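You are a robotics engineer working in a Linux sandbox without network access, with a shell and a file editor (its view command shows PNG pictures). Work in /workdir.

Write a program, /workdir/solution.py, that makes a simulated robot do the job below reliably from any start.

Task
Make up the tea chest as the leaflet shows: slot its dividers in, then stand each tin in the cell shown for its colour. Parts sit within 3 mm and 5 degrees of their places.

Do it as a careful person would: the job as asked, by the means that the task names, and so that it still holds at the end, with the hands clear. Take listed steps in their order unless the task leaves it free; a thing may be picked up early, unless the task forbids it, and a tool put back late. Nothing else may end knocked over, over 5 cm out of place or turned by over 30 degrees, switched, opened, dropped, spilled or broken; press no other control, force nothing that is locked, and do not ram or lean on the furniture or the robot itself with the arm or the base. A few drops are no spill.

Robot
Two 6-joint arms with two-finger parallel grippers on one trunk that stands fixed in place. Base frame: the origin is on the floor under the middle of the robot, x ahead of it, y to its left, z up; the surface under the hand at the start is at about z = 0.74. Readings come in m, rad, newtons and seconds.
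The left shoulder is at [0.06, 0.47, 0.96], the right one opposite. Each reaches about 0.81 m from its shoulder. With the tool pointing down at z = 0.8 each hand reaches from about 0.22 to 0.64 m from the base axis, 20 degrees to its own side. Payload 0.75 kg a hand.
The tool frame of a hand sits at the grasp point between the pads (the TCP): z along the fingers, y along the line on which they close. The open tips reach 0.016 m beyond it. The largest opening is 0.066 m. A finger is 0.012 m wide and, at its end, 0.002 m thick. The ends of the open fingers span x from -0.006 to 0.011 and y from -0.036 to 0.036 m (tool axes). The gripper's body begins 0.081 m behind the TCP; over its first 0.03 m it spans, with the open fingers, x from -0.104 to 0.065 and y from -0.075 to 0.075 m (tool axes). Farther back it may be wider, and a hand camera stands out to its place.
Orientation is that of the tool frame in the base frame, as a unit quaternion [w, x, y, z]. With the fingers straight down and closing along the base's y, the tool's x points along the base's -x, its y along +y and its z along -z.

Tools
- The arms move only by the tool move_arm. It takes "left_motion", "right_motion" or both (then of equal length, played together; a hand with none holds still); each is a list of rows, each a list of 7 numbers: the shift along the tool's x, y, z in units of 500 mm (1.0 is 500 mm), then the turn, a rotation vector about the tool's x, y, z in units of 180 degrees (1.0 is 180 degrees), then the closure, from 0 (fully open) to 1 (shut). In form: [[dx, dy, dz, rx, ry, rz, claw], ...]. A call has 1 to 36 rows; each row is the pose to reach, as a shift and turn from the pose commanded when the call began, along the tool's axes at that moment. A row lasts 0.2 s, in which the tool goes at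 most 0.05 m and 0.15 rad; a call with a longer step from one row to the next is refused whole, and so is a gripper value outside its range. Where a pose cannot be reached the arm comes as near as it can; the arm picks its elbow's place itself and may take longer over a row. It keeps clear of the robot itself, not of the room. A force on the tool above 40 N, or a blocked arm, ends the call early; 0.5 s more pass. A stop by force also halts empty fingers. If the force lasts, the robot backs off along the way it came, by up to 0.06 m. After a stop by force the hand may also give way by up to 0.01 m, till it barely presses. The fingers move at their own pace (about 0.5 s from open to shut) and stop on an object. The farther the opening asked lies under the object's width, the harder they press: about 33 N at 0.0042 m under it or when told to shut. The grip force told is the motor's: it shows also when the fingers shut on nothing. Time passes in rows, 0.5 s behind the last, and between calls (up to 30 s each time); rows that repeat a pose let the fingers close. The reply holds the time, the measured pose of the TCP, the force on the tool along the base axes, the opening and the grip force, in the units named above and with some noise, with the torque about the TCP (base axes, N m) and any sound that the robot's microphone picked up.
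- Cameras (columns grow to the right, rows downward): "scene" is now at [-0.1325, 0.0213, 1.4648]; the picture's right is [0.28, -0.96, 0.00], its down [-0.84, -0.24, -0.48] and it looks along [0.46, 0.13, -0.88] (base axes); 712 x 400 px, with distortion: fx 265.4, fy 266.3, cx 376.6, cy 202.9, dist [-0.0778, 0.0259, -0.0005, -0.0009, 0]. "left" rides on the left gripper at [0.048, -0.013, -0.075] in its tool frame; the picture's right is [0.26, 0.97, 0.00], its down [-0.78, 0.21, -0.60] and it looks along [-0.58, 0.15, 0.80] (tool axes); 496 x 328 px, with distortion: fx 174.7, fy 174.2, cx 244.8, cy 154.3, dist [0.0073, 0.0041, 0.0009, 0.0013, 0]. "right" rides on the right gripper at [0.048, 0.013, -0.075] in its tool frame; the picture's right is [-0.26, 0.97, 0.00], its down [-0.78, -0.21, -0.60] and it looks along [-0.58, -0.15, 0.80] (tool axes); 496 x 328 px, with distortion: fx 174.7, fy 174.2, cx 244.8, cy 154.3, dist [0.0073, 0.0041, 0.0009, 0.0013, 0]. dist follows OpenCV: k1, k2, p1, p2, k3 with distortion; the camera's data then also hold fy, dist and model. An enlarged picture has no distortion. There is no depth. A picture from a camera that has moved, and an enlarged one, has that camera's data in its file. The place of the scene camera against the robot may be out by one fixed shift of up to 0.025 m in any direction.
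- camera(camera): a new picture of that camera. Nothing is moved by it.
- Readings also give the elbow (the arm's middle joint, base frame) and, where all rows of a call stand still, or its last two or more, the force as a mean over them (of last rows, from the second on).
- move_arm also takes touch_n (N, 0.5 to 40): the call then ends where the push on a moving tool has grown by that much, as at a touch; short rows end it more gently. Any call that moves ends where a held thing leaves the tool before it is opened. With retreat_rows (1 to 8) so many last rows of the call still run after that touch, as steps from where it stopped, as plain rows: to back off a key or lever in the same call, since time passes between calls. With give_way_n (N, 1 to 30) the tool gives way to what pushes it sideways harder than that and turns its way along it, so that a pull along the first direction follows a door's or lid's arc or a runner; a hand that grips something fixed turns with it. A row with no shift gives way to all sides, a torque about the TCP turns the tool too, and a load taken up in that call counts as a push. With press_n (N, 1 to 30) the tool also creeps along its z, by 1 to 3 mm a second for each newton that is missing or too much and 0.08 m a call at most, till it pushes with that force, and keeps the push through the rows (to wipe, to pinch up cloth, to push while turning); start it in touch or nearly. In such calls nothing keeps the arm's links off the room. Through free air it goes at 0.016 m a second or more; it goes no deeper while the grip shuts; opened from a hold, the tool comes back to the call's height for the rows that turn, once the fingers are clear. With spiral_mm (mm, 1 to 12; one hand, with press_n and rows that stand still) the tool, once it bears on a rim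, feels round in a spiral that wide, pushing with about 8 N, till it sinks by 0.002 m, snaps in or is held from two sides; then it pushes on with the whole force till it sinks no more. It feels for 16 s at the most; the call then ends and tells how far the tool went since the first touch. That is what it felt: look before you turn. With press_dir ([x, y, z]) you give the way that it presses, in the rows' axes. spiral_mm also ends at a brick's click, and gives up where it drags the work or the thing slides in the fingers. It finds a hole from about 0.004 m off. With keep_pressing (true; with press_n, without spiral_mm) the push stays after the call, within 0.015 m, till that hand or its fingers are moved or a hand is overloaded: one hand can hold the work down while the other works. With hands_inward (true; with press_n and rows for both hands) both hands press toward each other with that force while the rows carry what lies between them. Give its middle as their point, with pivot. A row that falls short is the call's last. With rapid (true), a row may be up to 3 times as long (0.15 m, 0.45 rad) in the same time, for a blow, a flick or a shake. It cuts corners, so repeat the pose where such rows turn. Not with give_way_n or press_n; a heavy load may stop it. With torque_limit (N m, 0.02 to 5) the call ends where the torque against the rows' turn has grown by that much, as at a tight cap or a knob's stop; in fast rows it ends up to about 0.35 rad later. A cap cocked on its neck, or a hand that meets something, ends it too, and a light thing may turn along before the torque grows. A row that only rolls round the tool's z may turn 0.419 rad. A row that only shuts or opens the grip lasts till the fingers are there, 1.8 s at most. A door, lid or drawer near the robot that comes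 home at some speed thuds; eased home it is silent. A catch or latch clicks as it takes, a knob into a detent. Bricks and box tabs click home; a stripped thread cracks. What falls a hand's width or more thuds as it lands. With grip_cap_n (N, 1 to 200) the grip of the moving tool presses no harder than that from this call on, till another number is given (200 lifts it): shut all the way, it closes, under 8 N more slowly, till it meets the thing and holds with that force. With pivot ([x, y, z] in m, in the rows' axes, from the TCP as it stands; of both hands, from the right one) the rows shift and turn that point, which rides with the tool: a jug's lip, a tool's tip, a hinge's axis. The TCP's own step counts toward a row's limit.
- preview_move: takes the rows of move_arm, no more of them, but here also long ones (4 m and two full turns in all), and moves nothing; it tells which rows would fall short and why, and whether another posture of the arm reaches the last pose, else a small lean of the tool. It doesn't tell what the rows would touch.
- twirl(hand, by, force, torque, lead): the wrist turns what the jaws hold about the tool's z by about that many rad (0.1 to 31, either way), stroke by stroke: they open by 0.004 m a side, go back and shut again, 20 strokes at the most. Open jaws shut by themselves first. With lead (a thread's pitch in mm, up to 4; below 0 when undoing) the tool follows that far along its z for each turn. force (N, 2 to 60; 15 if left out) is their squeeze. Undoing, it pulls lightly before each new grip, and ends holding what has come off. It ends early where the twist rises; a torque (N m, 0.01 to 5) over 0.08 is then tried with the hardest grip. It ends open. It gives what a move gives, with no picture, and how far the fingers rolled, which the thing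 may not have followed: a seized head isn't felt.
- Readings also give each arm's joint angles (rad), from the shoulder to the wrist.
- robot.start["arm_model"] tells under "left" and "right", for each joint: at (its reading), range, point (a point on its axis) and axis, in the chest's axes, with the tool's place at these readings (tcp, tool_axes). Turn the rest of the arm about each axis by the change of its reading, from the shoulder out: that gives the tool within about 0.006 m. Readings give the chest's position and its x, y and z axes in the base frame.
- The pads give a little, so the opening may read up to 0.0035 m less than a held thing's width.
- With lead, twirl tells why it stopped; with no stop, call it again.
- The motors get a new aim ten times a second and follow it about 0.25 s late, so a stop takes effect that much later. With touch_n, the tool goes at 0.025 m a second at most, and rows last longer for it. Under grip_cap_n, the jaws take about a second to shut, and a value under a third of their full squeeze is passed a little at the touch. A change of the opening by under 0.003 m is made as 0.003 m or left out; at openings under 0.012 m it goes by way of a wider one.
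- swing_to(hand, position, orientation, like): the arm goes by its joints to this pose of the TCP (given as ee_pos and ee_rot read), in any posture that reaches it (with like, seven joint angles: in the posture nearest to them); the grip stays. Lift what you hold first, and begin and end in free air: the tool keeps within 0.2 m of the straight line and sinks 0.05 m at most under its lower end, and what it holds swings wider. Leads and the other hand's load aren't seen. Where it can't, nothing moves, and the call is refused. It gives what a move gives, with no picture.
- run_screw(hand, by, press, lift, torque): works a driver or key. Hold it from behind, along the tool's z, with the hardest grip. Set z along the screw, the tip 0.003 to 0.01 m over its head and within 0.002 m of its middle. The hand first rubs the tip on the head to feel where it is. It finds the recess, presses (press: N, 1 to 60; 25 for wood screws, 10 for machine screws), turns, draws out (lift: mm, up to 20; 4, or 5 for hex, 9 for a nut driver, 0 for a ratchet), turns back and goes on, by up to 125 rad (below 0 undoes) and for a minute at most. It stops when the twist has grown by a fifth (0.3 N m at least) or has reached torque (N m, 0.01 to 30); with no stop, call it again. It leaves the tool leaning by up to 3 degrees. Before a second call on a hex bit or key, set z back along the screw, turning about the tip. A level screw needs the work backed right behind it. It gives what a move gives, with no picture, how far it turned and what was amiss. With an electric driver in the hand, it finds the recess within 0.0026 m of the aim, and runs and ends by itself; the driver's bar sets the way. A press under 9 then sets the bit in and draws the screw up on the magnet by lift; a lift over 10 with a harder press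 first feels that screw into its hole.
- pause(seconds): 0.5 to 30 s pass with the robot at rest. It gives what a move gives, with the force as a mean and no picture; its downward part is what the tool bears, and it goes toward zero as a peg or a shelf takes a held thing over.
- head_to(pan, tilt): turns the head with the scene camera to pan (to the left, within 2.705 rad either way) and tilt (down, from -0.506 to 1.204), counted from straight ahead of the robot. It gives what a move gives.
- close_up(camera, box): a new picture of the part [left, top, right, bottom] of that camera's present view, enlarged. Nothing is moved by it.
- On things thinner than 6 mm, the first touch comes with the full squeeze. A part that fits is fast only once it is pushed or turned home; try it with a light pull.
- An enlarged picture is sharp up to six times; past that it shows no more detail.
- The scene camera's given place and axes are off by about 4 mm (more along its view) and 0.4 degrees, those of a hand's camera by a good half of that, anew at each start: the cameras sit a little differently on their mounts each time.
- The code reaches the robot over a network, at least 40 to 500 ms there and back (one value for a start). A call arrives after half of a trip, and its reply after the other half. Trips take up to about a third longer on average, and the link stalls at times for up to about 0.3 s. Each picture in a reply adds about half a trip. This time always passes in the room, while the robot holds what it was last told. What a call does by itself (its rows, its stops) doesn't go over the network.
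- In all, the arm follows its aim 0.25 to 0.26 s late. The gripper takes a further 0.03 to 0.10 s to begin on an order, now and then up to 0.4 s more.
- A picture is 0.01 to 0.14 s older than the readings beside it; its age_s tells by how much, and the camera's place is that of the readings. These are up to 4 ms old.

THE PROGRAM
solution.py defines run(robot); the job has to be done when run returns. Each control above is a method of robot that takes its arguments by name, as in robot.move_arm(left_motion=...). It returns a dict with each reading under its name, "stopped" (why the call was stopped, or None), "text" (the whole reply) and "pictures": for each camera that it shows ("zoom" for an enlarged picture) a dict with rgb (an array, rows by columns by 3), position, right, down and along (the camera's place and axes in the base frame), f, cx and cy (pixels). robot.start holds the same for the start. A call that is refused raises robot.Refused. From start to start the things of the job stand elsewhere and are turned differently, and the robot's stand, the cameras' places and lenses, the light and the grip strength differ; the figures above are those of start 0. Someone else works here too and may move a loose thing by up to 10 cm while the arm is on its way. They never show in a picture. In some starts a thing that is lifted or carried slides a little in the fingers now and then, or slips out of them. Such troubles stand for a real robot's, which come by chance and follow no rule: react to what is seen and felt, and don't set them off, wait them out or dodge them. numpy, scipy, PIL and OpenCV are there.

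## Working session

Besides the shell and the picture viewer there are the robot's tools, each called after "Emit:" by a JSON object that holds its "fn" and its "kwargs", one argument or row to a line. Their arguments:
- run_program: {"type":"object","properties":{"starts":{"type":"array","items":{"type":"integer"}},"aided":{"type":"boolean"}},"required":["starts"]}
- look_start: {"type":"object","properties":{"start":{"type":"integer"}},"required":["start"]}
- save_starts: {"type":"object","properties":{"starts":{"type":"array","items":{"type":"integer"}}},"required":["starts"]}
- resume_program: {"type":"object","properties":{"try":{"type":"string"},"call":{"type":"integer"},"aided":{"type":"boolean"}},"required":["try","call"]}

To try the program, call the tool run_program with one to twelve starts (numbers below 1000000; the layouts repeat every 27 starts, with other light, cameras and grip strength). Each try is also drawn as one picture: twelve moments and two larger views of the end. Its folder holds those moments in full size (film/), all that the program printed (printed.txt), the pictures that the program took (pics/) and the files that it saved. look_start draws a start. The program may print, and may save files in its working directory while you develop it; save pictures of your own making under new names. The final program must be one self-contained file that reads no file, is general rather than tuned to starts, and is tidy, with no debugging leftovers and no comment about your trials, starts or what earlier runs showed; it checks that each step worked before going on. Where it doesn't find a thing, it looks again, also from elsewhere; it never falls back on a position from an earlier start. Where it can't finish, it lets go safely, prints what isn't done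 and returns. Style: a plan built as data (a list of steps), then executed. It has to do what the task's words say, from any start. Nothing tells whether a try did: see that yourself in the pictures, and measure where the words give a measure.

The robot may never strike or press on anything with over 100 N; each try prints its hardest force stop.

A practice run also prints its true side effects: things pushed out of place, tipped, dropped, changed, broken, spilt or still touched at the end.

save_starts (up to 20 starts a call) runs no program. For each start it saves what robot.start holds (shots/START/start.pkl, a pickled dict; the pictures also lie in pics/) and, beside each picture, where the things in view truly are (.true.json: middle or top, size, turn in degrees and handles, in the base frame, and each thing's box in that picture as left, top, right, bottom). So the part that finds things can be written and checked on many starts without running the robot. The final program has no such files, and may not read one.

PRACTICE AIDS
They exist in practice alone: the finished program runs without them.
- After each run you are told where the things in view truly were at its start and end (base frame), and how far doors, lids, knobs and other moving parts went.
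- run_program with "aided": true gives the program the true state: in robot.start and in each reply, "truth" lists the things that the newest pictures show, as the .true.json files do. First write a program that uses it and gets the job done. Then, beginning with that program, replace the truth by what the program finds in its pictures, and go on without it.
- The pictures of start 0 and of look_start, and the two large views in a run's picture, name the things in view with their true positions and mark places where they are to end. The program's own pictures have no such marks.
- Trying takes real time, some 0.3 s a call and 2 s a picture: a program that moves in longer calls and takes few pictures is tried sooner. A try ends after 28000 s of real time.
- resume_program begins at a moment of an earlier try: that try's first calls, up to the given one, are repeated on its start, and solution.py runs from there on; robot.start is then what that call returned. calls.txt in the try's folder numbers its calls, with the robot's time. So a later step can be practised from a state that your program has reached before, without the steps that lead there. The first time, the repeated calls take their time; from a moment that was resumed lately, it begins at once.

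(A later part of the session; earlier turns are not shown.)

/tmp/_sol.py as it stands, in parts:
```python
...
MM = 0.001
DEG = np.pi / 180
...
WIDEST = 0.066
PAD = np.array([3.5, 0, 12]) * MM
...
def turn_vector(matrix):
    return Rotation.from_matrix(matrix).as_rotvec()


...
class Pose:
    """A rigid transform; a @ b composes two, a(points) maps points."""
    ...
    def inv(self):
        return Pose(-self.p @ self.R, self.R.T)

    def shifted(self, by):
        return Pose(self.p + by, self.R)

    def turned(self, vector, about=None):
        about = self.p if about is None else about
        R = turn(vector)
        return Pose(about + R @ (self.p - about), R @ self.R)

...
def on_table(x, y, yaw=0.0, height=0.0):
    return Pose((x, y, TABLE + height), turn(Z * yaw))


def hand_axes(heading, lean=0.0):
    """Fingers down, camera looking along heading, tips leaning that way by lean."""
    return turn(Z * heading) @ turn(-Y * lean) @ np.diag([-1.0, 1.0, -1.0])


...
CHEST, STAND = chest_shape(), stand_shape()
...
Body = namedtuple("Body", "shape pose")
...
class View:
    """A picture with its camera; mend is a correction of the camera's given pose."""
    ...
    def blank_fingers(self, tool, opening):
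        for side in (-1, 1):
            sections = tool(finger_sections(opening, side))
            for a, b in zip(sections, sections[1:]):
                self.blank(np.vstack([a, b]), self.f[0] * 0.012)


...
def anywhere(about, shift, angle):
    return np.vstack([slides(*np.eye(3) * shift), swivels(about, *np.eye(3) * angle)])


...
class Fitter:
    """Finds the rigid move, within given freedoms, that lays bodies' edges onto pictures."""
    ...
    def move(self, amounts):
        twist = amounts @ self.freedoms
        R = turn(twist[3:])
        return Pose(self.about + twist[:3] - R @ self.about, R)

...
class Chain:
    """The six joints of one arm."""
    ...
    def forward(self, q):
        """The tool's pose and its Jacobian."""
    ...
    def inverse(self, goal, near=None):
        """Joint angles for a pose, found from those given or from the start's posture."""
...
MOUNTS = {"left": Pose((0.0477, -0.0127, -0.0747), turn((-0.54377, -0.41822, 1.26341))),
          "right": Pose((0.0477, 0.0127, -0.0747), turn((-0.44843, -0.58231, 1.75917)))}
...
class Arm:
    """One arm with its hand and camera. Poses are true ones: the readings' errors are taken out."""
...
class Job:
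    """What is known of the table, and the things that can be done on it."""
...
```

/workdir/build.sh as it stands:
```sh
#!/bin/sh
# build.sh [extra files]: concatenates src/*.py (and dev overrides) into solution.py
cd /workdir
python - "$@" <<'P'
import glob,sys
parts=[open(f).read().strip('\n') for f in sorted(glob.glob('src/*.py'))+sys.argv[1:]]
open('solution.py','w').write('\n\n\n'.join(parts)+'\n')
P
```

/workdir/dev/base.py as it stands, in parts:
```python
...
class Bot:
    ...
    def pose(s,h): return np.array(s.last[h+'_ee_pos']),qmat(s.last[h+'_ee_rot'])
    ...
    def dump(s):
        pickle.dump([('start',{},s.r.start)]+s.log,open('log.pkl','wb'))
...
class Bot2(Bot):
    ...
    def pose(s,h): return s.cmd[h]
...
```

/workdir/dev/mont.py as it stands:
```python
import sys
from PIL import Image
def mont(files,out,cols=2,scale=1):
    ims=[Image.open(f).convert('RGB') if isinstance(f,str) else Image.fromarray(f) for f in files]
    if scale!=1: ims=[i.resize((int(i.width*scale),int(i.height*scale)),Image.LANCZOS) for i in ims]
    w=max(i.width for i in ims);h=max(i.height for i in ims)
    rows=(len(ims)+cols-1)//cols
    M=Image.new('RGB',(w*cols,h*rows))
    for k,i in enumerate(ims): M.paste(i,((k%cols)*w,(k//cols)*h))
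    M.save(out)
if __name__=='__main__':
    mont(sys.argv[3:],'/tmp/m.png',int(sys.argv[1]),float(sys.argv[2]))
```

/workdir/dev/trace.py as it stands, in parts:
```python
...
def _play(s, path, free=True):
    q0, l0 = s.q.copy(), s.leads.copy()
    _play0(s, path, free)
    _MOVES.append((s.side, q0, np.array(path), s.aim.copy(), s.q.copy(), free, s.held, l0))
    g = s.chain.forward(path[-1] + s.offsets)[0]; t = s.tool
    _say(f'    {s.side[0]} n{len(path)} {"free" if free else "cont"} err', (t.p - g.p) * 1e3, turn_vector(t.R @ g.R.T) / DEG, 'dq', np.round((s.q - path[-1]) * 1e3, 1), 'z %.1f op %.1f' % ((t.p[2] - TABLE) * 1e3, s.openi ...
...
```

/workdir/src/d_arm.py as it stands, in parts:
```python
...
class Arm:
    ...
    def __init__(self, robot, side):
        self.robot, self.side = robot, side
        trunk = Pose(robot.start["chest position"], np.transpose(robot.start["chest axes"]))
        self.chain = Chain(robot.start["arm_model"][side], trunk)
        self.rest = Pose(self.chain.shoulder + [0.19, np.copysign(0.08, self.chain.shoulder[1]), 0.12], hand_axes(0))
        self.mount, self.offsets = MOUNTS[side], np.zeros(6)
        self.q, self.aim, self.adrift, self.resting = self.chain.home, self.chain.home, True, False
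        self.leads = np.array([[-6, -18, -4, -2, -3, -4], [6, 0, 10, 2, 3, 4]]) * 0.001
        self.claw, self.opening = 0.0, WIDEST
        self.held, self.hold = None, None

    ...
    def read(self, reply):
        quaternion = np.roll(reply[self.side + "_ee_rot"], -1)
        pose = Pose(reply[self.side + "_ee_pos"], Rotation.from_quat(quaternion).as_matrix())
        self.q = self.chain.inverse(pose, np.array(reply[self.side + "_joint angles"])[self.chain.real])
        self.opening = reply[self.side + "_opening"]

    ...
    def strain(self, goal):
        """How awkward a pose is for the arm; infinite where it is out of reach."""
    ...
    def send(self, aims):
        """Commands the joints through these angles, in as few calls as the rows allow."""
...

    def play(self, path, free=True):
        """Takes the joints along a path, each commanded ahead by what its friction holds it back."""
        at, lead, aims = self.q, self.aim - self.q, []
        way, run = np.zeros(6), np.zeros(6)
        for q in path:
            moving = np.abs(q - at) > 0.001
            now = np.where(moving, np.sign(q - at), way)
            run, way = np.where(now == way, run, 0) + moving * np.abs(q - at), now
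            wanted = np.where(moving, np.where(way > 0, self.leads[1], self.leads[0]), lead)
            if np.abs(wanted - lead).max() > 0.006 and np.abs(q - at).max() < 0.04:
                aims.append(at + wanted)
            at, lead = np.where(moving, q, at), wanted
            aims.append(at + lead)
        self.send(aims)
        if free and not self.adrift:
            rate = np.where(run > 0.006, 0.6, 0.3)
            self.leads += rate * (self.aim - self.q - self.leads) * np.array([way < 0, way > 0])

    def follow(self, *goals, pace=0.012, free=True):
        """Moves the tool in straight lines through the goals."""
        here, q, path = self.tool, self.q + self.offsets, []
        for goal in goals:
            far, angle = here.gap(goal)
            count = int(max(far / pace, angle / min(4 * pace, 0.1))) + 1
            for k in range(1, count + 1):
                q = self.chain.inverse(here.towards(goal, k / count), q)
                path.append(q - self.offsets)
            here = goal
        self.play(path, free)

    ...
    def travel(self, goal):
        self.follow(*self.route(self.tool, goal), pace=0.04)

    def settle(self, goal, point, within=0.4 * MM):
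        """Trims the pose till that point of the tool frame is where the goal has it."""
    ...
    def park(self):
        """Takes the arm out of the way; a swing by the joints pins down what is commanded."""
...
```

View /tmp/m.png

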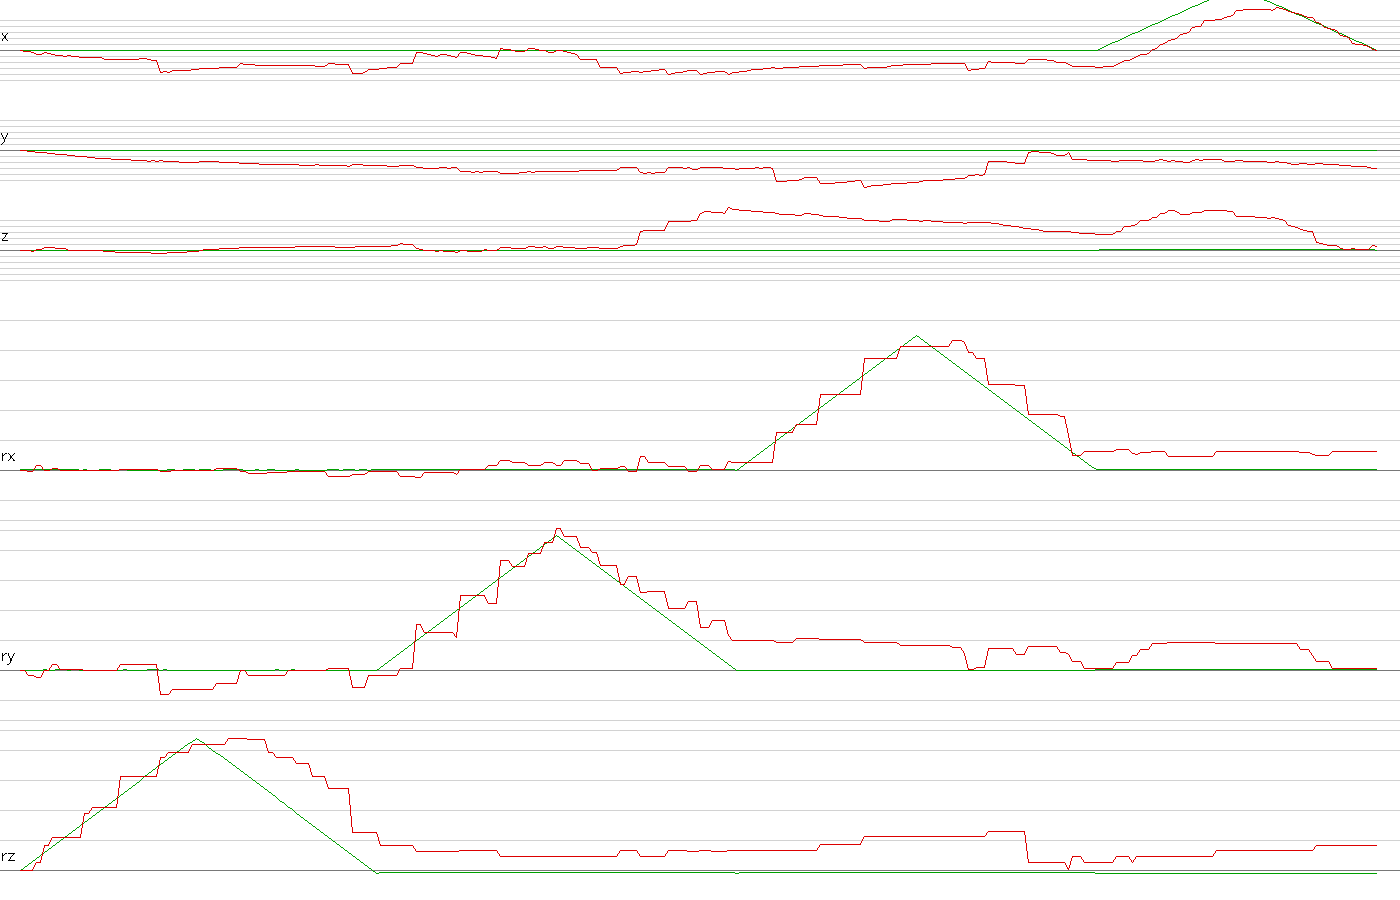

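```bash
cd /workdir; cat > /tmp/a.py <<'E'
import sys; sys.path.insert(0,'dev')
from dbg import *
log=pickle.load(open('runs/015_start2/id.pkl','rb'))
prev=None
for i,(ax,sg,p,R,r) in enumerate(log[:270]):
    if r['left_ee_rot']!=prev:
        q=np.roll(Rotation.from_matrix(R).as_quat(),1); q*=np.sign(q[2])
        print(i,ax,sg,np.round(q*1e3,1),np.round(np.array(r['left_ee_rot'])*1e3).astype(int),np.round(np.array(r['left_ee_pos'])*1e3,1),(np.array(r['left_joint angles'])[[0,1,3,4,5,6]]*1e3).round().astype(int))
    prev=r['left_ee_rot']
E
python /tmp/a.py | tr -s ' '
```

```text
0 5 1 [ -0. 252.3 967.6 -1.4] [-11 248 969 4] [425.3 202.7 913.1] [ 632 410 1497 0 1258 129]
2 5 1 [ -0. 253.3 967.4 -1.4] [-10 248 969 4] [425.5 202.4 913.2] [ 632 410 1496 0 1258 129]
4 5 1 [ -0. 254.3 967.1 -1.4] [-10 249 968 3] [425.7 202. 913. ] [ 632 410 1496 0 1258 129]
6 5 1 [ -0. 255.2 966.9 -1.4] [-11 252 968 4] [425.5 202.1 912.6] [ 634 412 1494 0 1262 122]
8 5 1 [ -0. 256.2 966.6 -1.4] [-12 253 967 4] [425.6 201.8 912.7] [ 634 412 1492 0 1262 122]
10 5 1 [ -0. 257.2 966.4 -1.4] [-11 253 967 4] [425.8 201.6 912.9] [ 634 414 1491 0 1262 120]
16 5 1 [ -0. 260.1 965.6 -1.4] [-11 257 966 4] [425.8 201.1 913.2] [ 634 414 1489 0 1264 112]
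18 5 1 [ -0. 261. 965.3 -1.4] [-11 258 966 4] [425.8 201. 913.2] [ 634 414 1489 0 1264 112]
25 5 1 [ -0. 264.4 964.4 -1.4] [-12 263 965 4] [425.9 200.6 913.4] [ 634 415 1487 0 1265 101]
35 5 1 [ 0. 269.2 963.1 -1.4] [ -7 266 964 3] [427.7 199.3 913.6] [ 635 417 1484 0 1258 94]
37 5 1 [ 0. 270.2 962.8 -1.4] [ -7 267 964 3] [427.6 199.2 913.5] [ 635 417 1484 0 1258 94]
38 5 1 [ 0. 270.7 962.7 -1.4] [ -8 267 964 3] [427.4 199.3 913.5] [ 635 417 1484 0 1258 94]
43 5 1 [ 0. 273.1 962. -1.4] [ -8 268 963 3] [427.2 199.3 913.3] [ 635 417 1484 0 1258 93]
49 5 -1 [ 0. 271.1 962.5 -1.4] [ -9 268 963 3] [427. 199.5 912.9] [ 635 417 1485 0 1258 93]
52 5 -1 [ 0. 269.7 962.9 -1.4] [ -9 269 963 3] [426.9 199.5 912.8] [ 635 417 1485 0 1258 91]
55 5 -1 [ 0. 268.3 963.3 -1.4] [-11 269 963 4] [426.2 199.6 912.6] [ 635 417 1485 0 1262 91]
57 5 -1 [ 0. 267.3 963.6 -1.4] [-10 269 963 4] [426.3 199.5 912.6] [ 635 417 1485 0 1262 91]
62 5 -1 [ -0. 264.9 964.3 -1.4] [-10 267 964 4] [426.4 199.4 912.6] [ 637 419 1484 0 1262 96]
64 5 -1 [ -0. 263.9 964.5 -1.4] [-10 266 964 4] [426.4 199.4 912.6] [ 637 419 1484 0 1262 96]
67 5 -1 [ -0. 262.5 964.9 -1.4] [-11 266 964 4] [426.4 199.3 912.6] [ 637 419 1484 0 1262 96]
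69 5 -1 [ -0. 261.5 965.2 -1.4] [-11 265 964 4] [426.4 199.3 912.5] [ 637 419 1484 0 1262 99]
73 5 -1 [ -0. 259.6 965.7 -1.4] [-11 263 965 4] [426.4 199.2 912.5] [ 637 419 1484 0 1262 103]
77 5 -1 [ -0. 257.6 966.2 -1.4] [-11 261 965 5] [426. 199.4 912.5] [ 637 419 1482 0 1265 106]
83 5 -1 [ -0. 254.7 967. -1.4] [ -8 254 967 4] [427.6 198.7 912.6] [ 637 421 1482 -2 1258 122]
87 5 -1 [ -0. 252.8 967.5 -1.4] [-10 254 967 4] [426.9 198.9 912.4] [ 637 421 1482 -2 1262 122]
90 4 1 [ -0.5 251.8 967.8 -1.3] [-10 252 968 4] [426.7 198.9 912.4] [ 637 421 1482 -2 1262 127]
95 4 1 [ -2.9 251.8 967.8 -0.6] [-11 252 968 5] [426. 199.4 912. ] [ 637 421 1482 -2 1265 127]
99 4 1 [ -4.9 251.8 967.8 -0.1] [-18 251 968 7] [424.2 199.9 912.9] [ 637 421 1478 2 1281 127]
101 4 1 [ -5.8 251.8 967.8 0.1] [-17 251 968 6] [424.3 199.8 913.1] [ 637 422 1478 2 1281 127]
109 4 1 [ -9.7 251.8 967.7 1.1] [-16 251 968 6] [424.9 199.5 913.4] [ 637 422 1473 2 1281 127]
110 4 1 [-10.2 251.8 967.7 1.2] [-23 251 968 7] [423.9 199.4 913.1] [ 637 428 1468 5 1293 127]
117 4 1 [-13.6 251.8 967.7 2.1] [-22 251 968 6] [424.6 199. 913.1] [ 637 429 1464 5 1295 127]
120 4 1 [-15. 251.8 967.7 2.5] [-29 250 968 7] [423.2 199.4 912.6] [ 637 435 1459 9 1307 127]
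123 4 1 [-16.5 251.8 967.6 2.9] [-28 250 968 7] [423.5 199.2 912.8] [ 637 435 1457 9 1307 127]
127 4 1 [-18.4 251.8 967.6 3.4] [-30 250 968 8] [423.3 199.7 912.5] [ 637 436 1456 9 1311 126]
131 4 1 [-20.3 251.8 967.6 3.9] [-32 250 968 8] [423.6 199.5 912.5] [ 635 440 1450 9 1318 126]
134 4 1 [-21.8 251.8 967.5 4.3] [-34 250 968 9] [423.6 199.6 912.5] [ 635 442 1447 9 1321 126]
136 4 -1 [-20.8 251.8 967.5 4. ] [-33 250 968 8] [423.8 199.5 912.6] [ 635 443 1447 9 1323 126]
140 4 -1 [-18.9 251.8 967.6 3.5] [-31 250 968 8] [425. 199. 912.8] [ 635 443 1443 7 1318 126]
143 4 -1 [-17.4 251.8 967.6 3.1] [-30 250 968 9] [425.1 199. 912.7] [ 635 443 1443 7 1318 126]
145 4 -1 [-16.5 251.8 967.6 2.9] [-28 250 968 8] [426.2 198.3 912.8] [ 635 443 1443 7 1312 126]
150 4 -1 [-14.1 251.8 967.7 2.3] [-25 251 968 7] [427.3 198.2 912.4] [ 635 443 1445 5 1307 126]
152 4 -1 [-13.1 251.8 967.7 2. ] [-26 251 968 8] [427.1 198.3 912.3] [ 635 443 1445 5 1307 126]
155 4 -1 [-11.6 251.8 967.7 1.6] [-24 250 968 5] [426.7 197.6 910. ] [ 635 443 1452 9 1295 126]
157 4 -1 [-10.7 251.8 967.7 1.4] [-24 250 968 6] [426.5 197.7 909.8] [ 635 443 1454 9 1293 126]
162 4 -1 [ -8.2 251.8 967.7 0.7] [-21 251 968 6] [427.3 198.2 908.3] [ 635 442 1461 5 1283 126]
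167 4 -1 [ -5.8 251.8 967.8 0.1] [-22 251 968 7] [426.8 198.5 908.2] [ 635 442 1463 3 1283 126]
170 4 -1 [ -4.4 251.8 967.8 -0.3] [-18 251 968 5] [427.4 198.2 906.9] [ 635 440 1468 3 1272 126]
173 4 -1 [ -2.9 251.8 967.8 -0.6] [-19 251 968 6] [427. 198.4 906.7] [ 635 440 1471 3 1271 126]
177 4 -1 [ -1. 251.8 967.8 -1.1] [-17 251 968 4] [427.2 198.1 905.9] [ 635 438 1475 3 1264 126]
178 4 -1 [ -0.5 251.8 967.8 -1.3] [-16 251 968 4] [427. 198.2 906.3] [ 635 436 1477 3 1264 126]
189 3 1 [ -1.3 251.8 967.7 -6.2] [-17 251 968 -1] [425.4 196.6 907. ] [ 635 435 1480 16 1262 120]
194 3 1 [ -1.9 251.8 967.7 -8.7] [-18 251 968 -2] [425.3 197. 907.2] [ 635 433 1482 16 1260 120]
200 3 1 [ -2.7 251.8 967.7 -11.6] [-19 252 968 -7] [424.8 196.6 907.3] [ 632 431 1482 28 1260 112]
211 3 1 [ -4.1 251.8 967.6 -16.9] [-20 253 967 -13] [424.9 195.9 908.1] [ 628 429 1484 40 1257 103]
220 3 1 [ -5.2 251.8 967.5 -21.2] [-20 253 967 -15] [424.7 196.6 908. ] [ 625 428 1485 44 1257 98]
233 3 -1 [ -4.6 251.8 967.6 -18.8] [-20 253 967 -16] [424.9 197.4 908.5] [ 623 426 1487 45 1257 96]
236 3 -1 [ -4.2 251.8 967.6 -17.4] [-19 253 967 -16] [424.9 197.6 908.6] [ 623 424 1489 45 1257 96]
237 3 -1 [ -4.1 251.8 967.6 -16.9] [-16 253 967 -15] [426.1 197.4 908.5] [ 623 424 1489 40 1250 96]
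239 3 -1 [ -3.8 251.8 967.6 -15.9] [-16 253 967 -14] [426. 197.6 908.4] [ 623 424 1489 40 1250 96]
242 3 -1 [ -3.4 251.8 967.7 -14.5] [-18 254 967 -9] [426. 200.2 908.5] [ 623 424 1491 30 1257 98]
249 3 -1 [ -2.5 251.8 967.7 -11.1] [-17 254 967 -9] [426.1 199.8 909.2] [ 623 422 1489 30 1257 98]
252 3 -1 [ -2.2 251.8 967.7 -9.6] [-17 249 968 -4] [426.4 201.6 909.5] [ 623 422 1489 21 1260 112]
260 3 -1 [ -1.2 251.8 967.8 -5.8] [-16 249 968 -4] [426.6 201. 909.9] [ 625 422 1487 19 1262 113]
262 3 -1 [ -0.9 251.8 967.8 -4.8] [-15 248 969 -1] [427.1 201.2 910. ] [ 627 422 1487 14 1260 119]
263 3 -1 [ -0.8 251.8 967.8 -4.3] [-13 250 968 2] [426.9 200.1 910.1] [ 630 422 1487 7 1258 124]
266 3 -1 [ -0.4 251.8 967.8 -2.8] [-12 249 968 1] [426.9 200. 910.3] [ 632 422 1487 7 1258 124]
```

```bash
cd /workdir
python - <<'E'
import re
s=open('src/d_arm.py').read()
a=s.index('    def play(self'); b=s.index('    def follow(self')
s=s[:a]+'''    def play(self, path, free=True):
        """Takes the joints along a path, each commanded ahead by what its friction holds it back."""
        at, mark, lead, aims = self.q, self.q, self.aim - self.q, []
        way = np.zeros(6)
        for q in path:
            moving = np.abs(q - mark) > 0.0012
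            way, mark = np.where(moving, np.sign(q - mark), way), np.where(moving, q, mark)
            edge = self.sag + way * self.play_width
            wanted = np.where(moving & (np.abs(lead - edge) > 0.004), edge, lead)
            if np.abs(wanted - lead).max() > 0.008 and np.abs(q - at).max() < 0.04:
                aims.append(at + wanted)
            at, lead = q, wanted
            aims.append(at + lead)
        self.send(aims)
        if free and not self.adrift:
            surprise = np.abs(way) * (self.aim - self.q - self.sag - way * self.play_width)
            self.sag = self.sag + 0.25 * surprise
            self.play_width = np.maximum(self.play_width + 0.12 * way * surprise, 0)

'''+s[b:]
s=s.replace("        self.leads = np.array([[-6, -18, -4, -2, -3, -4], [6, 0, 10, 2, 3, 4]]) * 0.001\n","        self.sag, self.play_width = np.array([[0, -16, -8, 0, 0, 0], [5.5, 12, 8, 3, 1.5, 5]]) * 0.001\n")
open('src/d_arm.py','w').write(s)
s=open('dev/trace.py').read()
s=s.replace("s.leads.copy()","(s.sag.copy(), s.play_width.copy())")
open('dev/trace.py','w').write(s)
E
cat > dev/t2.py <<'E'
def settleB(self, goal, point, within=0.4 * MM):
    for k in range(10):
        tool = self.tool
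        miss, twist = goal(point) - tool(point), turn_vector(goal.R @ tool.R.T)
        twist = twist * (np.abs(twist) > np.array([0.6, 0.6, 0.3]) * DEG)
        if np.linalg.norm(miss[:2]) < within and abs(miss[2]) < 1.2 * MM and not twist.any(): break
        miss[2] = min(miss[2], 0) if miss[2] < 1.2 * MM else miss[2]
        self.follow(tool.turned(twist, tool(point)).shifted(0.85 * miss))
    return k
def run(robot):
    import pickle
    job = Job(robot); log = []; rng = np.random.default_rng(1)
    for arm in job.arms: arm.park()
    try:
      for arm, sy in zip(job.arms, (1, -1)):
        for i in range(16):
            while True:
                p = np.array([rng.uniform(.33, .55), sy * rng.uniform(0.02, .3), 0.875]); d = p - arm.chain.shoulder
                goal = Pose(p, hand_axes(np.arctan2(d[1], d[0]) + rng.uniform(-.8, .8), rng.choice([0, 0, 10, 20, 29]) * DEG))
                if arm.strain(goal) < 3 and arm.strain(goal.shifted(Z * .04)) < 4: break
            point = goal.inv()(goal(PAD) - Z * 0.04)
            arm.travel(goal.shifted(Z * .04))
            for var in 'AB':
                arm.follow(goal.shifted(Z * .03)); arm.follow(goal.shifted(Z * .012), pace=.006); arm.follow(goal.shifted(Z * .003), pace=.004)
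                err = lambda g: np.r_[arm.tool(point) - g(point), turn_vector(arm.tool.R @ g.R.T)] * 1e3
                e0 = err(goal.shifted(Z * .003)); k = 0
                if var == 'A': arm.settle(goal.shifted(Z * .003), point)
                else: k = settleB(arm, goal.shifted(Z * .003), point)
                e1 = err(goal.shifted(Z * .003))
                if var == 'A': arm.follow(goal.shifted(Z * -.002), pace=.002)
                else: arm.follow(arm.tool.shifted(Z * (goal.p[2] - .002 - arm.tool.p[2])), pace=.002)
                log.append((arm.side, var, k, e0, e1, err(goal.shifted(Z * -.002)), arm.sag.copy(), arm.play_width.copy()))
        arm.park()
    finally:
        pickle.dump(log, open('id.pkl', 'wb'))
    raise SystemExit(1)
E
./build.sh dev/t2.py
cat > /tmp/a.py <<'E'
import pickle,sys,numpy as np
np.set_printoptions(formatter={'float':lambda x:'%5.2f'%x},linewidth=200)
for f in sys.argv[1:]:
    log=pickle.load(open(f,'rb'))
    for var in sorted({l[1] for l in log}):
        L=[l for l in log if l[1]==var]
        print(var,len(L),'iters',[l[2] for l in L])
        for i in (3,4,5):
            E=np.array([l[i] for l in L]); print('  rms',np.sqrt((E**2).mean(0)),'xy sorted',np.sort(np.hypot(E[:,0],E[:,1]))[[len(E)//2,-4,-2,-1]])
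    for s in ('left','right'):
        l=[l for l in log if l[0]==s][-1]; print(s,l[6]*1e3,l[7]*1e3)
E
```

```text
(no output)
```

Emit:
{"fn": "run_program", "kwargs": {
  "starts": [3],
  "aided": true
}}

```text
start 3: the program crashed; ended at 871 s after 579 calls; force stops 0; side effects: none; picture: runs/016_start3/film.png
truly, at the start (base frame, m): bamboo tea chest middle [0.338, 0.09, 0.763], turned 80.0 degrees; long divider middle [0.505, 0.427, 0.766], turned -86.0 degrees; short divider middle [0.398, 0.419, 0.766], turned -86.0 degrees; short divider middle [0.434, 0.422, 0.766], turned -86.0 degrees; short divider middle [0.47, 0.425, 0.766], turned -86.0 degrees; green tea tin middle [0.481, 0.103, 0.773], turned -115.0 degrees; yellow tea tin middle [0.403, -0.371, 0.773], turned 23.0 degrees; red tea tin middle [0.511, -0.109, 0.773], turned -9.0 degrees; cream tea tin middle [0.319, -0.157, 0.773], turned 112.0 degrees; blue tea tin middle [0.504, 0.02, 0.773], turned 94.0 degrees; black tea tin middle [0.427, -0.152, 0.773], turned 51.0 degrees; orange tea tin middle [0.286, -0.347, 0.773], turned -151.0 degrees; purple tea tin middle [0.549, -0.183, 0.773], turned 12.0 degrees; divider stand middle [0.452, 0.423, 0.749], turned -86.0 degrees; leaflet middle [0.726, 0.159, 0.873], turned -89.0 degrees
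truly, at the end (base frame, m): bamboo tea chest middle [0.338, 0.09, 0.763], turned 80.0 degrees; long divider middle [0.505, 0.427, 0.766], turned -86.0 degrees; short divider middle [0.398, 0.419, 0.766], turned -86.0 degrees; short divider middle [0.434, 0.422, 0.766], turned -86.0 degrees; short divider middle [0.47, 0.425, 0.766], turned -86.0 degrees; green tea tin middle [0.481, 0.103, 0.773], turned -115.0 degrees; yellow tea tin middle [0.403, -0.371, 0.773], turned 23.0 degrees; red tea tin middle [0.511, -0.109, 0.773], turned -9.0 degrees; cream tea tin middle [0.319, -0.157, 0.773], turned 112.0 degrees; blue tea tin middle [0.504, 0.02, 0.773], turned 94.0 degrees; black tea tin middle [0.427, -0.152, 0.773], turned 51.0 degrees; orange tea tin middle [0.286, -0.347, 0.773], turned -151.0 degrees; purple tea tin middle [0.549, -0.183, 0.773], turned 12.0 degrees; black roller middle [0.31, -0.76, 0.752], turned -90.0 degrees; divider stand middle [0.452, 0.423, 0.749], turned -86.0 degrees; rusty roller middle [0.41, -0.77, 0.752], turned -90.0 degrees
```

```bash
cd /workdir; python /tmp/a.py runs/016_start3/id.pkl
```

```text
A 32 iters [0, 0, 0, 0, 0, 0, 0, 0, 0, 0, 0, 0, 0, 0, 0, 0, 0, 0, 0, 0, 0, 0, 0, 0, 0, 0, 0, 0, 0, 0, 0, 0]
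  rms [ 0.75  0.82  1.04  3.40  2.42  2.99] xy sorted [ 0.83  1.69  2.37  2.39]
  rms [ 0.65  0.90  1.03  4.89  4.46  2.75] xy sorted [ 0.86  1.92  2.01  2.22]
  rms [ 1.16  0.99  1.64  3.60  4.05  4.14] xy sorted [ 1.32  2.54  2.68  2.85]
B 32 iters [9, 9, 9, 9, 9, 2, 1, 1, 9, 4, 5, 2, 3, 0, 5, 2, 1, 1, 6, 2, 6, 9, 9, 9, 9, 9, 1, 9, 9, 5, 0, 9]
  rms [ 1.03  0.75  1.03  3.90  4.20  3.36] xy sorted [ 1.00  1.46  2.55  3.84]
  rms [ 0.59  0.48  0.74  5.10  4.86  3.94] xy sorted [ 0.37  1.20  1.40  2.35]
  rms [ 0.92  0.70  1.09  5.80  5.92  5.59] xy sorted [ 0.96  1.66  2.53  2.59]
left [ 0.08 -23.44 -6.93  0.32 -0.38 -0.77] [ 4.43 13.16  7.35  2.90  2.12  4.04]
right [-1.37 -21.50 -7.89  1.81  0.48 -0.28] [ 4.89 12.58  9.68  3.50  2.05  3.72]
```

```bash
cd /workdir; cat > dev/t2.py <<'E'
def run(robot):
    import pickle
    job = Job(robot); log = []
    for arm in job.arms: arm.park()
    arm = job.arms[0]
    arm.travel(Pose((0.40, 0.2, 0.88), hand_axes(-0.5)))
    try:
        J = arm.chain.forward(arm.aim)[1]; S = np.array([1, 1, 1, 1, -1, 1.])
        for tag, n in (('rz', 22), ('all', 34)):
            for k in range(n):
                arm.send([arm.aim + (np.array([0, 0, 0, 0, 0, .0015]) if tag == 'rz' else S * .002)])
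                r = robot.pause(seconds=0.5) if False else None
                q = arm.q.copy()
                pic = robot.camera(camera='left')['pictures']['left']
                log.append((tag, arm.aim.copy(), q, pic))
    finally:
        pickle.dump(log, open('id.pkl', 'wb'))
    raise SystemExit(1)
E
./build.sh dev/t2.py
```

```text
(no output)
```

Emit:
{"fn": "run_program", "kwargs": {
  "starts": [2],
  "aided": true
}}

```text
start 2: the program crashed; ended at 63 s after 115 calls; force stops 0; side effects: none; picture: runs/017_start2/film.png
truly, at the start (base frame, m): bamboo tea chest middle [0.457, 0.156, 0.763], turned -89.0 degrees; long divider middle [0.555, 0.416, 0.766], turned -95.0 degrees; short divider middle [0.447, 0.425, 0.766], turned -95.0 degrees; short divider middle [0.483, 0.422, 0.766], turned -95.0 degrees; short divider middle [0.519, 0.419, 0.766], turned -95.0 degrees; green tea tin middle [0.614, 0.093, 0.773], turned 137.0 degrees; yellow tea tin middle [0.468, -0.102, 0.773], turned -39.0 degrees; red tea tin middle [0.304, -0.343, 0.773], turned 166.0 degrees; cream tea tin middle [0.524, -0.012, 0.773], turned -176.0 degrees; blue tea tin middle [0.6, 0.21, 0.773], turned 63.0 degrees; black tea tin middle [0.336, -0.073, 0.773], turned -80.0 degrees; orange tea tin middle [0.573, -0.169, 0.773], turned -25.0 degrees; purple tea tin middle [0.38, -0.158, 0.773], turned 89.0 degrees; divider stand middle [0.501, 0.421, 0.749], turned -95.0 degrees
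truly, at the end (base frame, m): bamboo tea chest middle [0.457, 0.156, 0.763], turned -89.0 degrees; long divider middle [0.555, 0.416, 0.766], turned -95.0 degrees; short divider middle [0.447, 0.425, 0.766], turned -95.0 degrees; short divider middle [0.483, 0.422, 0.766], turned -95.0 degrees; short divider middle [0.519, 0.419, 0.766], turned -95.0 degrees; green tea tin middle [0.614, 0.093, 0.773], turned 137.0 degrees; yellow tea tin middle [0.468, -0.102, 0.773], turned -39.0 degrees; red tea tin middle [0.304, -0.343, 0.773], turned 166.0 degrees; cream tea tin middle [0.524, -0.012, 0.773], turned -176.0 degrees; blue tea tin middle [0.6, 0.21, 0.773], turned 63.0 degrees; black tea tin middle [0.336, -0.073, 0.773], turned -80.0 degrees; orange tea tin middle [0.573, -0.169, 0.773], turned -25.0 degrees; purple tea tin middle [0.38, -0.158, 0.773], turned 89.0 degrees; divider stand middle [0.501, 0.421, 0.749], turned -95.0 degrees; black roller middle [0.31, -0.76, 0.752], turned -90.0 degrees; leaflet middle [0.787, 0.087, 0.873], turned -96.0 degrees
```

```bash
cd /workdir; cat > /tmp/a.py <<'E'
import sys; sys.path.insert(0,'dev')
from dbg import *
np.set_printoptions(formatter={'float':lambda x:'%5.1f'%x})
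log=pickle.load(open('runs/017_start2/id.pkl','rb'))
st=pickle.load(open('shots/2/start.pkl','rb'))
chn=Chain(st['arm_model']['left'],Pose(st['chest position'],np.transpose(st['chest axes'])))
off=np.array([-11.35,0.03,-1.21,-24.47,15.36,-48.71])*1e-3; mount=MOUNTS['left'].shifted(np.array([-1.79,2.05,0.12])*MM)
ch=on_table(.46129,.16448,-87.98*DEG); first=True; prev=None
for tag,aim,q,pic in log:
    v=View(pic); qc=chn.inverse(v.pose@MOUNTS['left'].inv(),q); T=chn.forward(qc+off)[0]; v.pose=T@mount; v.blank_fingers(T,WIDEST)
    f=Fitter([v],[Body(CHEST,ch)],anywhere(T.p,0.003,1*DEG)).run(seeds=150 if first else 0)
    if first: ch=f.move@ch; first=False; f=Fitter([v],[Body(CHEST,ch)],anywhere(T.p,0.003,1*DEG)).run(seeds=0)
    qv=chn.inverse(f.move.inv()@T,qc+off)-off
    if prev is not None: print(tag,'%.2f'%f.score,'ee',(q-prev[0])*1e3,'cam',(qc-prev[1])*1e3,'vis-cam',(qv-qc)*1e3, turn_vector(f.move.R)*1e3)
    prev=q,qc,qv
E
python /tmp/a.py
```

```text
rz 0.73 ee [  0.2   0.4  -1.1  -0.0   0.7  -1.7] cam [  0.3   0.2  -0.9  -0.1   0.1   0.1] vis-cam [  0.8  -0.3   0.6  -1.3  -0.4   1.3] [ -0.8   0.8   0.1]
rz 0.71 ee [  0.2   0.4  -1.1   0.0   0.7   0.2] cam [  0.1   0.2  -0.4  -0.0  -0.3  -0.1] vis-cam [  1.0   0.6  -1.7  -1.2   2.3   2.1] [ -1.6  -0.2  -0.6]
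rz 0.73 ee [  0.3   1.2  -1.5   0.0   0.3   0.3] cam [  0.3   0.3  -0.9  -0.1   0.2   0.0] vis-cam [  1.0   0.7  -1.9  -1.1   2.6   1.9] [ -1.7  -0.4  -0.5]
rz 0.73 ee [  0.0   2.9  -2.1   0.9   1.0  -0.4] cam [ -0.1   4.1  -4.6  -0.3   3.8   0.1] vis-cam [  1.1   0.0  -0.4  -0.6   1.3   1.8] [ -1.0  -0.3  -0.4]
rz 0.73 ee [  0.2   0.4  -1.1   0.0   0.7   0.2] cam [  0.1   0.5  -1.3  -0.0   0.4   0.1] vis-cam [  0.6  -0.1  -0.2   0.2   1.4   0.6] [ -0.6  -0.9  -0.1]
rz 0.71 ee [  0.1   0.8  -1.3   0.0   0.5   0.1] cam [  0.2   0.3  -0.9  -0.0   0.3   0.1] vis-cam [  0.2  -1.2   2.1   0.5  -1.1  -0.4] [  0.4  -0.1   0.4]
rz 0.72 ee [  0.0   0.3  -0.8   0.0   0.5   0.0] cam [  0.2   0.0  -0.1  -0.0  -0.2   0.1] vis-cam [  1.0  -0.3   0.2  -0.7   0.9   1.7] [ -0.9  -0.1  -0.3]
rz 0.73 ee [  0.2   0.0  -0.4   0.0   0.4   0.2] cam [  0.5  -0.4   1.1  -0.1  -0.5   0.2] vis-cam [  0.6   0.4  -1.8  -0.5   2.4   1.9] [ -1.0  -0.5  -1.1]
rz 0.72 ee [  0.2   0.0  -0.4   0.0   0.4   0.2] cam [  0.1   0.2  -0.7  -0.1   0.3   0.0] vis-cam [  1.1  -0.4   0.3  -1.1   0.1   1.8] [ -0.8   0.7  -0.3]
rz 0.73 ee [  0.4  -0.7   1.1  -0.9  -2.2   0.8] cam [  0.2   0.1  -0.2  -0.0  -0.1   0.1] vis-cam [  1.2   0.5  -1.8  -1.4   2.3   3.0] [ -1.6   0.1  -1.2]
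rz 0.73 ee [ -0.7   0.5  -1.2   1.9   4.3   4.7] cam [ -0.4   0.5  -1.1   0.2   3.2   7.5] vis-cam [  0.9  -0.4  -0.1  -0.5   1.1   1.4] [ -0.7  -0.1  -0.3]
rz 0.71 ee [  0.2   0.4  -1.1   0.0   0.7   0.2] cam [  0.0   0.1  -0.6   0.0   0.2  -0.0] vis-cam [  1.3   0.6  -1.8  -1.0   2.8   2.9] [ -1.8  -0.6  -1.2]
rz 0.72 ee [  0.0   0.4  -0.7   0.0   0.3   0.0] cam [  0.0   0.3  -0.5  -0.0  -0.0   0.0] vis-cam [  1.4  -0.3  -0.2  -1.2   1.1   2.2] [ -1.2   0.2  -0.3]
rz 0.72 ee [  0.2   0.0  -0.4   0.0   0.4   0.2] cam [  0.2  -0.1  -0.3   0.0   0.1   0.1] vis-cam [  1.4   0.6  -1.9  -1.1   2.9   2.7] [ -1.8  -0.6  -0.9]
rz 0.73 ee [  0.4  -0.7   1.1  -0.9  -2.2   0.8] cam [  0.0   0.3  -0.6  -0.0   0.0   0.0] vis-cam [  1.6  -0.9   0.9  -1.6  -0.2   2.7] [ -1.1   1.0  -0.3]
rz 0.72 ee [ -0.2   0.6  -1.7   7.1   0.4   0.5] cam [  0.5  -0.3   0.5   6.8  -2.5   0.1] vis-cam [  0.6   0.0  -0.8  -0.6   1.1   1.9] [ -0.6   0.1  -1.0]
rz 0.73 ee [  0.2   0.2  -0.3   0.0   0.1   0.2] cam [ -0.2   0.2  -0.3   0.2   0.1  -0.1] vis-cam [  1.1  -0.1  -0.4  -1.0   0.7   2.6] [ -0.9   0.4  -1.1]
rz 0.72 ee [  0.0   0.0   0.0   0.0   0.0   0.0] cam [ -0.0  -0.0   0.1  -0.0  -0.1   0.1] vis-cam [  1.4   0.0  -0.6  -1.4   1.0   2.9] [ -1.2   0.5  -0.9]
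rz 0.73 ee [  0.0   0.0   0.0   0.0   0.0   0.0] cam [  0.1   0.2  -0.3   0.1   0.1   0.2] vis-cam [  0.6   0.2  -0.8  -0.6   1.1   1.9] [ -0.8  -0.0  -1.0]
rz 0.71 ee [ -0.1   0.4  -0.2   0.0  -0.1   4.2] cam [  0.0   0.5  -1.1   0.3   0.5   4.3] vis-cam [  0.9   0.2  -0.6  -1.4   1.6   2.1] [ -1.7  -0.1  -0.6]
rz 0.71 ee [  0.0   0.0   0.0  -0.0  -0.0   0.0] cam [ -0.0  -0.0   0.0   0.0  -0.0   0.1] vis-cam [  1.2   0.6  -1.5  -1.7   2.5   2.7] [ -2.2  -0.3  -0.8]
all 0.72 ee [ -0.4  -0.7   1.2   1.1  -3.1   5.4] cam [ -0.4  -0.5   0.7  -0.2  -1.0   5.7] vis-cam [  0.9   1.3  -2.4  -0.4   2.3   1.7] [ -1.0  -0.6  -0.7]
all 0.72 ee [  0.7   1.1  -1.0  -0.9  -1.9   5.0] cam [  0.5   0.2   0.6  -0.3  -4.0   3.4] vis-cam [  0.8   0.8  -1.7  -0.9   1.7   1.9] [ -1.2  -0.1  -0.6]
all 0.72 ee [  0.6   0.5   2.5   0.1  -7.5   0.5] cam [  1.3   1.1   1.3   0.0  -6.6   2.6] vis-cam [  0.6  -0.4   0.7  -0.5   0.3   0.8] [ -0.7  -0.2  -0.0]
all 0.72 ee [  3.1   1.0   3.7   4.9  -0.1   4.7] cam [  2.8   1.8   3.3   6.8   2.5   2.3] vis-cam [  0.6   0.6  -1.4  -1.0   1.5   2.0] [ -1.1   0.1  -0.9]
all 0.73 ee [  0.8   4.5  -1.8   0.8   3.5  -1.5] cam [ -0.6   2.9   0.1   0.5  -1.1  -0.9] vis-cam [  1.3  -0.2   0.4  -0.7   0.2   2.1] [ -0.7   0.2  -0.5]
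all 0.71 ee [  1.6  -0.5   1.9   2.2  -6.8   0.5] cam [  3.1   0.2   0.6  -0.2  -4.5   1.6] vis-cam [  1.1  -0.7   1.9  -0.8  -1.7   1.1] [ -0.3   0.8   0.4]
all 0.74 ee [  3.8   1.7   3.6   0.0  -5.4   3.8] cam [  4.4   2.6   3.1   0.1  -5.1   4.7] vis-cam [  0.6  -0.1  -0.6  -0.3   1.6   1.1] [ -0.8  -0.5  -0.3]
all 0.71 ee [  1.4   3.5   1.5   5.0  -0.4   1.4] cam [  1.0   4.0   1.7   6.3  -0.2   1.0] vis-cam [  1.1  -0.3   0.5  -1.3  -0.4   2.1] [ -0.8   0.9  -0.3]
all 0.71 ee [  0.9   2.9   0.2   2.0   0.5  -0.1] cam [  0.1   2.2   0.1   0.1   0.0  -0.2] vis-cam [  1.5  -0.7   1.6  -1.1  -1.3   2.5] [ -0.5   1.0  -0.4]
all 0.71 ee [  4.2   0.2   1.2  -0.9  -3.2   2.2] cam [  4.1  -0.2   2.3   0.3  -4.2   0.8] vis-cam [  1.7  -0.2   0.4  -1.1  -0.2   2.6] [ -0.8   0.6  -0.4]
all 0.72 ee [  0.1   4.2   1.5   7.2  -2.1   4.9] cam [  1.7   3.6   1.6   4.0  -0.4   9.7] vis-cam [  1.6   0.7  -0.9  -1.1   0.7   2.7] [ -1.1   0.3  -0.5]
all 0.71 ee [  6.1   0.9   1.4  -6.0   0.1   9.0] cam [  4.0   1.9   0.4  -1.1  -1.4   3.0] vis-cam [  1.4  -1.0   2.2  -1.5  -2.0   2.2] [ -0.6   1.5  -0.0]
all 0.72 ee [ -0.3   4.0  -1.2   7.2   0.8   0.1] cam [  0.2   3.1  -0.3   5.8   0.2   0.5] vis-cam [  2.1  -0.8   1.9  -1.9  -1.7   2.9] [ -1.0   1.6   0.2]
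all 0.71 ee [  0.4   1.1   4.3   1.1  -3.6  -0.2] cam [  0.4   1.8   3.2  -0.2  -2.1   0.6] vis-cam [  1.8  -1.0   2.8  -1.2  -2.2   2.5] [ -0.7   1.0  -0.1]
all 0.72 ee [  2.2   1.3   3.3   0.1  -4.5  -1.8] cam [  3.0   0.1   4.8   0.2  -5.5   0.6] vis-cam [  0.7  -0.9   3.6  -1.2  -4.7   0.7] [  0.4   2.2   0.6]
all 0.73 ee [  2.2   0.4   3.5  -0.9  -5.8   2.5] cam [  1.7   0.3   3.6   0.6  -4.8   0.6] vis-cam [  1.9  -0.3   2.1  -2.0  -2.9   2.9] [ -0.7   2.0   0.0]
all 0.72 ee [  1.3   1.8   2.9   7.3  -1.2   5.8] cam [  1.5   4.5  -0.0   6.9  -0.5   5.2] vis-cam [  1.1  -2.1   4.9  -1.7  -5.1   1.5] [  0.2   2.7   0.4]
all 0.72 ee [  1.8   1.8   1.1   0.1  -3.0   1.7] cam [  1.4   1.1   1.7   0.2  -2.2   2.4] vis-cam [  1.2  -1.6   3.2  -1.1  -3.3   1.6] [  0.3   2.0   0.2]
all 0.74 ee [  2.5   0.8   4.9   1.2  -4.0   1.8] cam [  2.4   0.3   5.5   0.1  -4.6   2.7] vis-cam [  1.2  -2.0   4.7  -0.9  -4.7   0.7] [  0.6   2.0   0.9]
all 0.73 ee [  0.8   4.9  -1.8   5.3   5.7   2.0] cam [  0.4   3.6   0.4   6.8   2.6   0.2] vis-cam [  1.2  -1.8   5.3  -1.0  -6.3   0.5] [  1.2   2.8   1.1]
all 0.74 ee [  1.6   0.6   3.3   1.1  -6.6  -1.1] cam [  2.4   0.5   3.2   0.7  -5.2   0.5] vis-cam [  0.8  -0.6   1.9  -1.1  -1.9   1.2] [ -0.3   1.1   0.1]
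all 0.75 ee [  2.6   6.8  -0.3   0.3   6.8   4.4] cam [  2.8   6.3   0.6  -0.3   5.7   5.0] vis-cam [  0.6  -1.0   3.3  -0.5  -4.0   0.0] [  0.7   1.7   0.8]
all 0.75 ee [  4.0  -0.9   1.6   0.2  -0.8   3.9] cam [  3.4   0.1  -0.1   0.6   0.1   2.4] vis-cam [  0.8  -0.3   2.2  -0.2  -2.7   0.4] [  0.3   0.7   0.5]
all 0.74 ee [  1.0   0.4   3.9   3.2  -8.0  -0.9] cam [  1.6   0.8   2.9   2.1  -6.8   0.9] vis-cam [  0.4  -1.6   4.8   0.1  -5.7  -1.0] [  1.7   1.9   1.3]
all 0.75 ee [  3.4   1.1   2.4  -0.8  -5.4   3.6] cam [  2.8   2.3   1.5   0.1  -4.2   2.6] vis-cam [  0.7  -1.9   4.3  -0.4  -4.5  -0.4] [  1.1   1.8   1.3]
all 0.74 ee [  1.2   4.9  -0.6   6.5   1.7   2.2] cam [  1.8   3.3   2.2   6.5  -0.5   1.3] vis-cam [  0.5  -0.4   2.2  -0.1  -2.8  -0.2] [  0.6   0.9   0.7]
all 0.74 ee [  2.2   0.3   3.1   0.2  -3.4  -0.4] cam [  1.8  -0.7   2.7   0.3  -2.1   0.2] vis-cam [  0.5  -0.1   2.9  -0.2  -4.6  -0.5] [  1.0   1.5   1.1]
all 0.74 ee [  1.7   3.4   2.4   5.5  -1.5   1.0] cam [  1.3   4.8   0.8   6.3  -1.0  -0.8] vis-cam [  0.2  -1.3   4.7   0.0  -5.6  -1.8] [  1.5   1.7   1.8]
all 0.74 ee [  0.1   0.8   1.8   1.1  -0.9  -0.6] cam [ -0.0   0.5   3.4   0.3  -2.6   0.2] vis-cam [  1.2  -1.0   3.3  -0.6  -3.8  -0.0] [  0.6   1.5   1.4]
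all 0.76 ee [  2.4   2.2   1.8   0.2  -4.0  -0.3] cam [  3.0   0.6   3.6   0.5  -5.0   0.7] vis-cam [  0.5  -0.6   2.7   0.1  -3.8  -1.4] [  1.2   1.3   1.8]
all 0.75 ee [  4.5   1.9   2.6  -0.2   2.2  14.8] cam [  3.7   3.7  -0.1  -0.3   3.9  13.1] vis-cam [  0.2  -1.5   5.1   0.7  -6.3  -2.5] [  2.3   1.7   2.1]
all 0.76 ee [  0.2   1.8  -0.3   1.1   0.2  -0.5] cam [  1.3   1.8   0.0   0.9  -2.1   1.1] vis-cam [  0.3  -2.0   5.0   0.3  -5.1  -2.2] [  1.6   1.4   2.2]
all 0.77 ee [  2.5   0.2   2.3   0.1  -7.1   2.1] cam [  1.5   0.9   1.0   1.2  -3.7   0.1] vis-cam [  0.6  -1.7   4.9   0.5  -5.2  -2.0] [  1.6   1.2   2.1]
all 0.78 ee [ -0.6   3.4   0.3   8.7   1.5  -1.4] cam [  0.3   2.5   1.5   7.2  -0.2   0.2] vis-cam [  0.2  -1.8   5.1   1.1  -4.9  -2.8] [  1.9   0.7   2.2]
```

```bash
cd /workdir; cat > dev/t2.py <<'E'
_send0 = Arm.send
def _send(self, aims):
    at = self.aim; s = getattr(self, 'slack', np.zeros(6)); w = 0.8 * self.play_width
    for a in aims: s = np.clip(s + a - at, -w, w); at = a
    self.slack = s
    _send0(self, aims)
Arm.send = _send
def nudge(self, goal, point, gain=1.0):
    tool, jac = self.chain.forward(self.q + self.offsets); w = 0.8 * self.play_width
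    jac[:3] += np.cross(jac[3:].T, tool.R @ point).T
    miss, per = (goal(point) - tool(point)) * gain, np.linalg.inv(jac)[:, :3]
    t = np.zeros(3)
    for _ in range(150):
        s = self.slack + per @ t
        t += 0.5 * (miss - jac[:3] @ (s - np.clip(s, -w, w)))
    cmd = self.chain.forward(self.aim)[0]
    self.send([self.chain.inverse(cmd.shifted(t), self.aim)])
def run(robot):
    import pickle
    job = Job(robot); log = []; rng = np.random.default_rng(1); det = []
    for arm in job.arms: arm.park()
    try:
      for arm, sy in zip(job.arms, (1, -1)):
        for i in range(12):
            while True:
                p = np.array([rng.uniform(.33, .55), sy * rng.uniform(0.02, .3), 0.875]); d = p - arm.chain.shoulder
                goal = Pose(p, hand_axes(np.arctan2(d[1], d[0]) + rng.uniform(-.8, .8), rng.choice([0, 0, 10, 20, 29]) * DEG))
                if arm.strain(goal) < 3 and arm.strain(goal.shifted(Z * .04)) < 4: break
            point = goal.inv()(goal(PAD) - Z * 0.04)
            arm.travel(goal.shifted(Z * .04))
            for var in 'CD':
                arm.follow(goal.shifted(Z * .03)); arm.follow(goal.shifted(Z * .018), pace=.006); arm.follow(goal.shifted(Z * .009), pace=.004)
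                err = lambda g: np.r_[arm.tool(point) - g(point), turn_vector(arm.tool.R @ g.R.T)] * 1e3
                e0 = err(goal.shifted(Z * .009)); E = [e0]
                for k, h in enumerate((7.5, 6, 4.5, 3, 1.5, 0, -2) if var == 'C' else (7, 5, 3, -2)):
                    g = goal.shifted(Z * h * MM)
                    if var == 'C': nudge(arm, g, point, 0.8)
                    else:
                        cmd = arm.chain.forward(arm.aim)[0]
                        arm.send([arm.chain.inverse(cmd.shifted((g(point) - arm.tool(point)) * [.8, .8, 1]), arm.aim)])
                    E.append(err(g))
                    if h == 3: e1 = err(g)
                det.append((var, np.array(E)))
                log.append((arm.side, var, k, e0, e1, err(goal.shifted(Z * -.002)), arm.sag.copy(), arm.play_width.copy()))
        arm.park()
    finally:
        pickle.dump(log, open('id.pkl', 'wb')); pickle.dump(det, open('det.pkl', 'wb'))
    raise SystemExit(1)
E
./build.sh dev/t2.py
cat > /tmp/a.py <<'E'
import pickle,sys,numpy as np
np.set_printoptions(formatter={'float':lambda x:'%5.2f'%x},linewidth=200)
det=pickle.load(open(sys.argv[1],'rb'))
for var in sorted({d[0] for d in det}):
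    E=np.array([d[1] for d in det if d[0]==var]); print(var,len(E))
    for k in range(E.shape[1]):
        e=E[:,k]; print('  rms',np.sqrt((e**2).mean(0)),'xy sorted',np.sort(np.hypot(e[:,0],e[:,1]))[[len(e)//2,-4,-2,-1]])
    for e in E[:2]: print(e.T)
E
```

```text
(no output)
```

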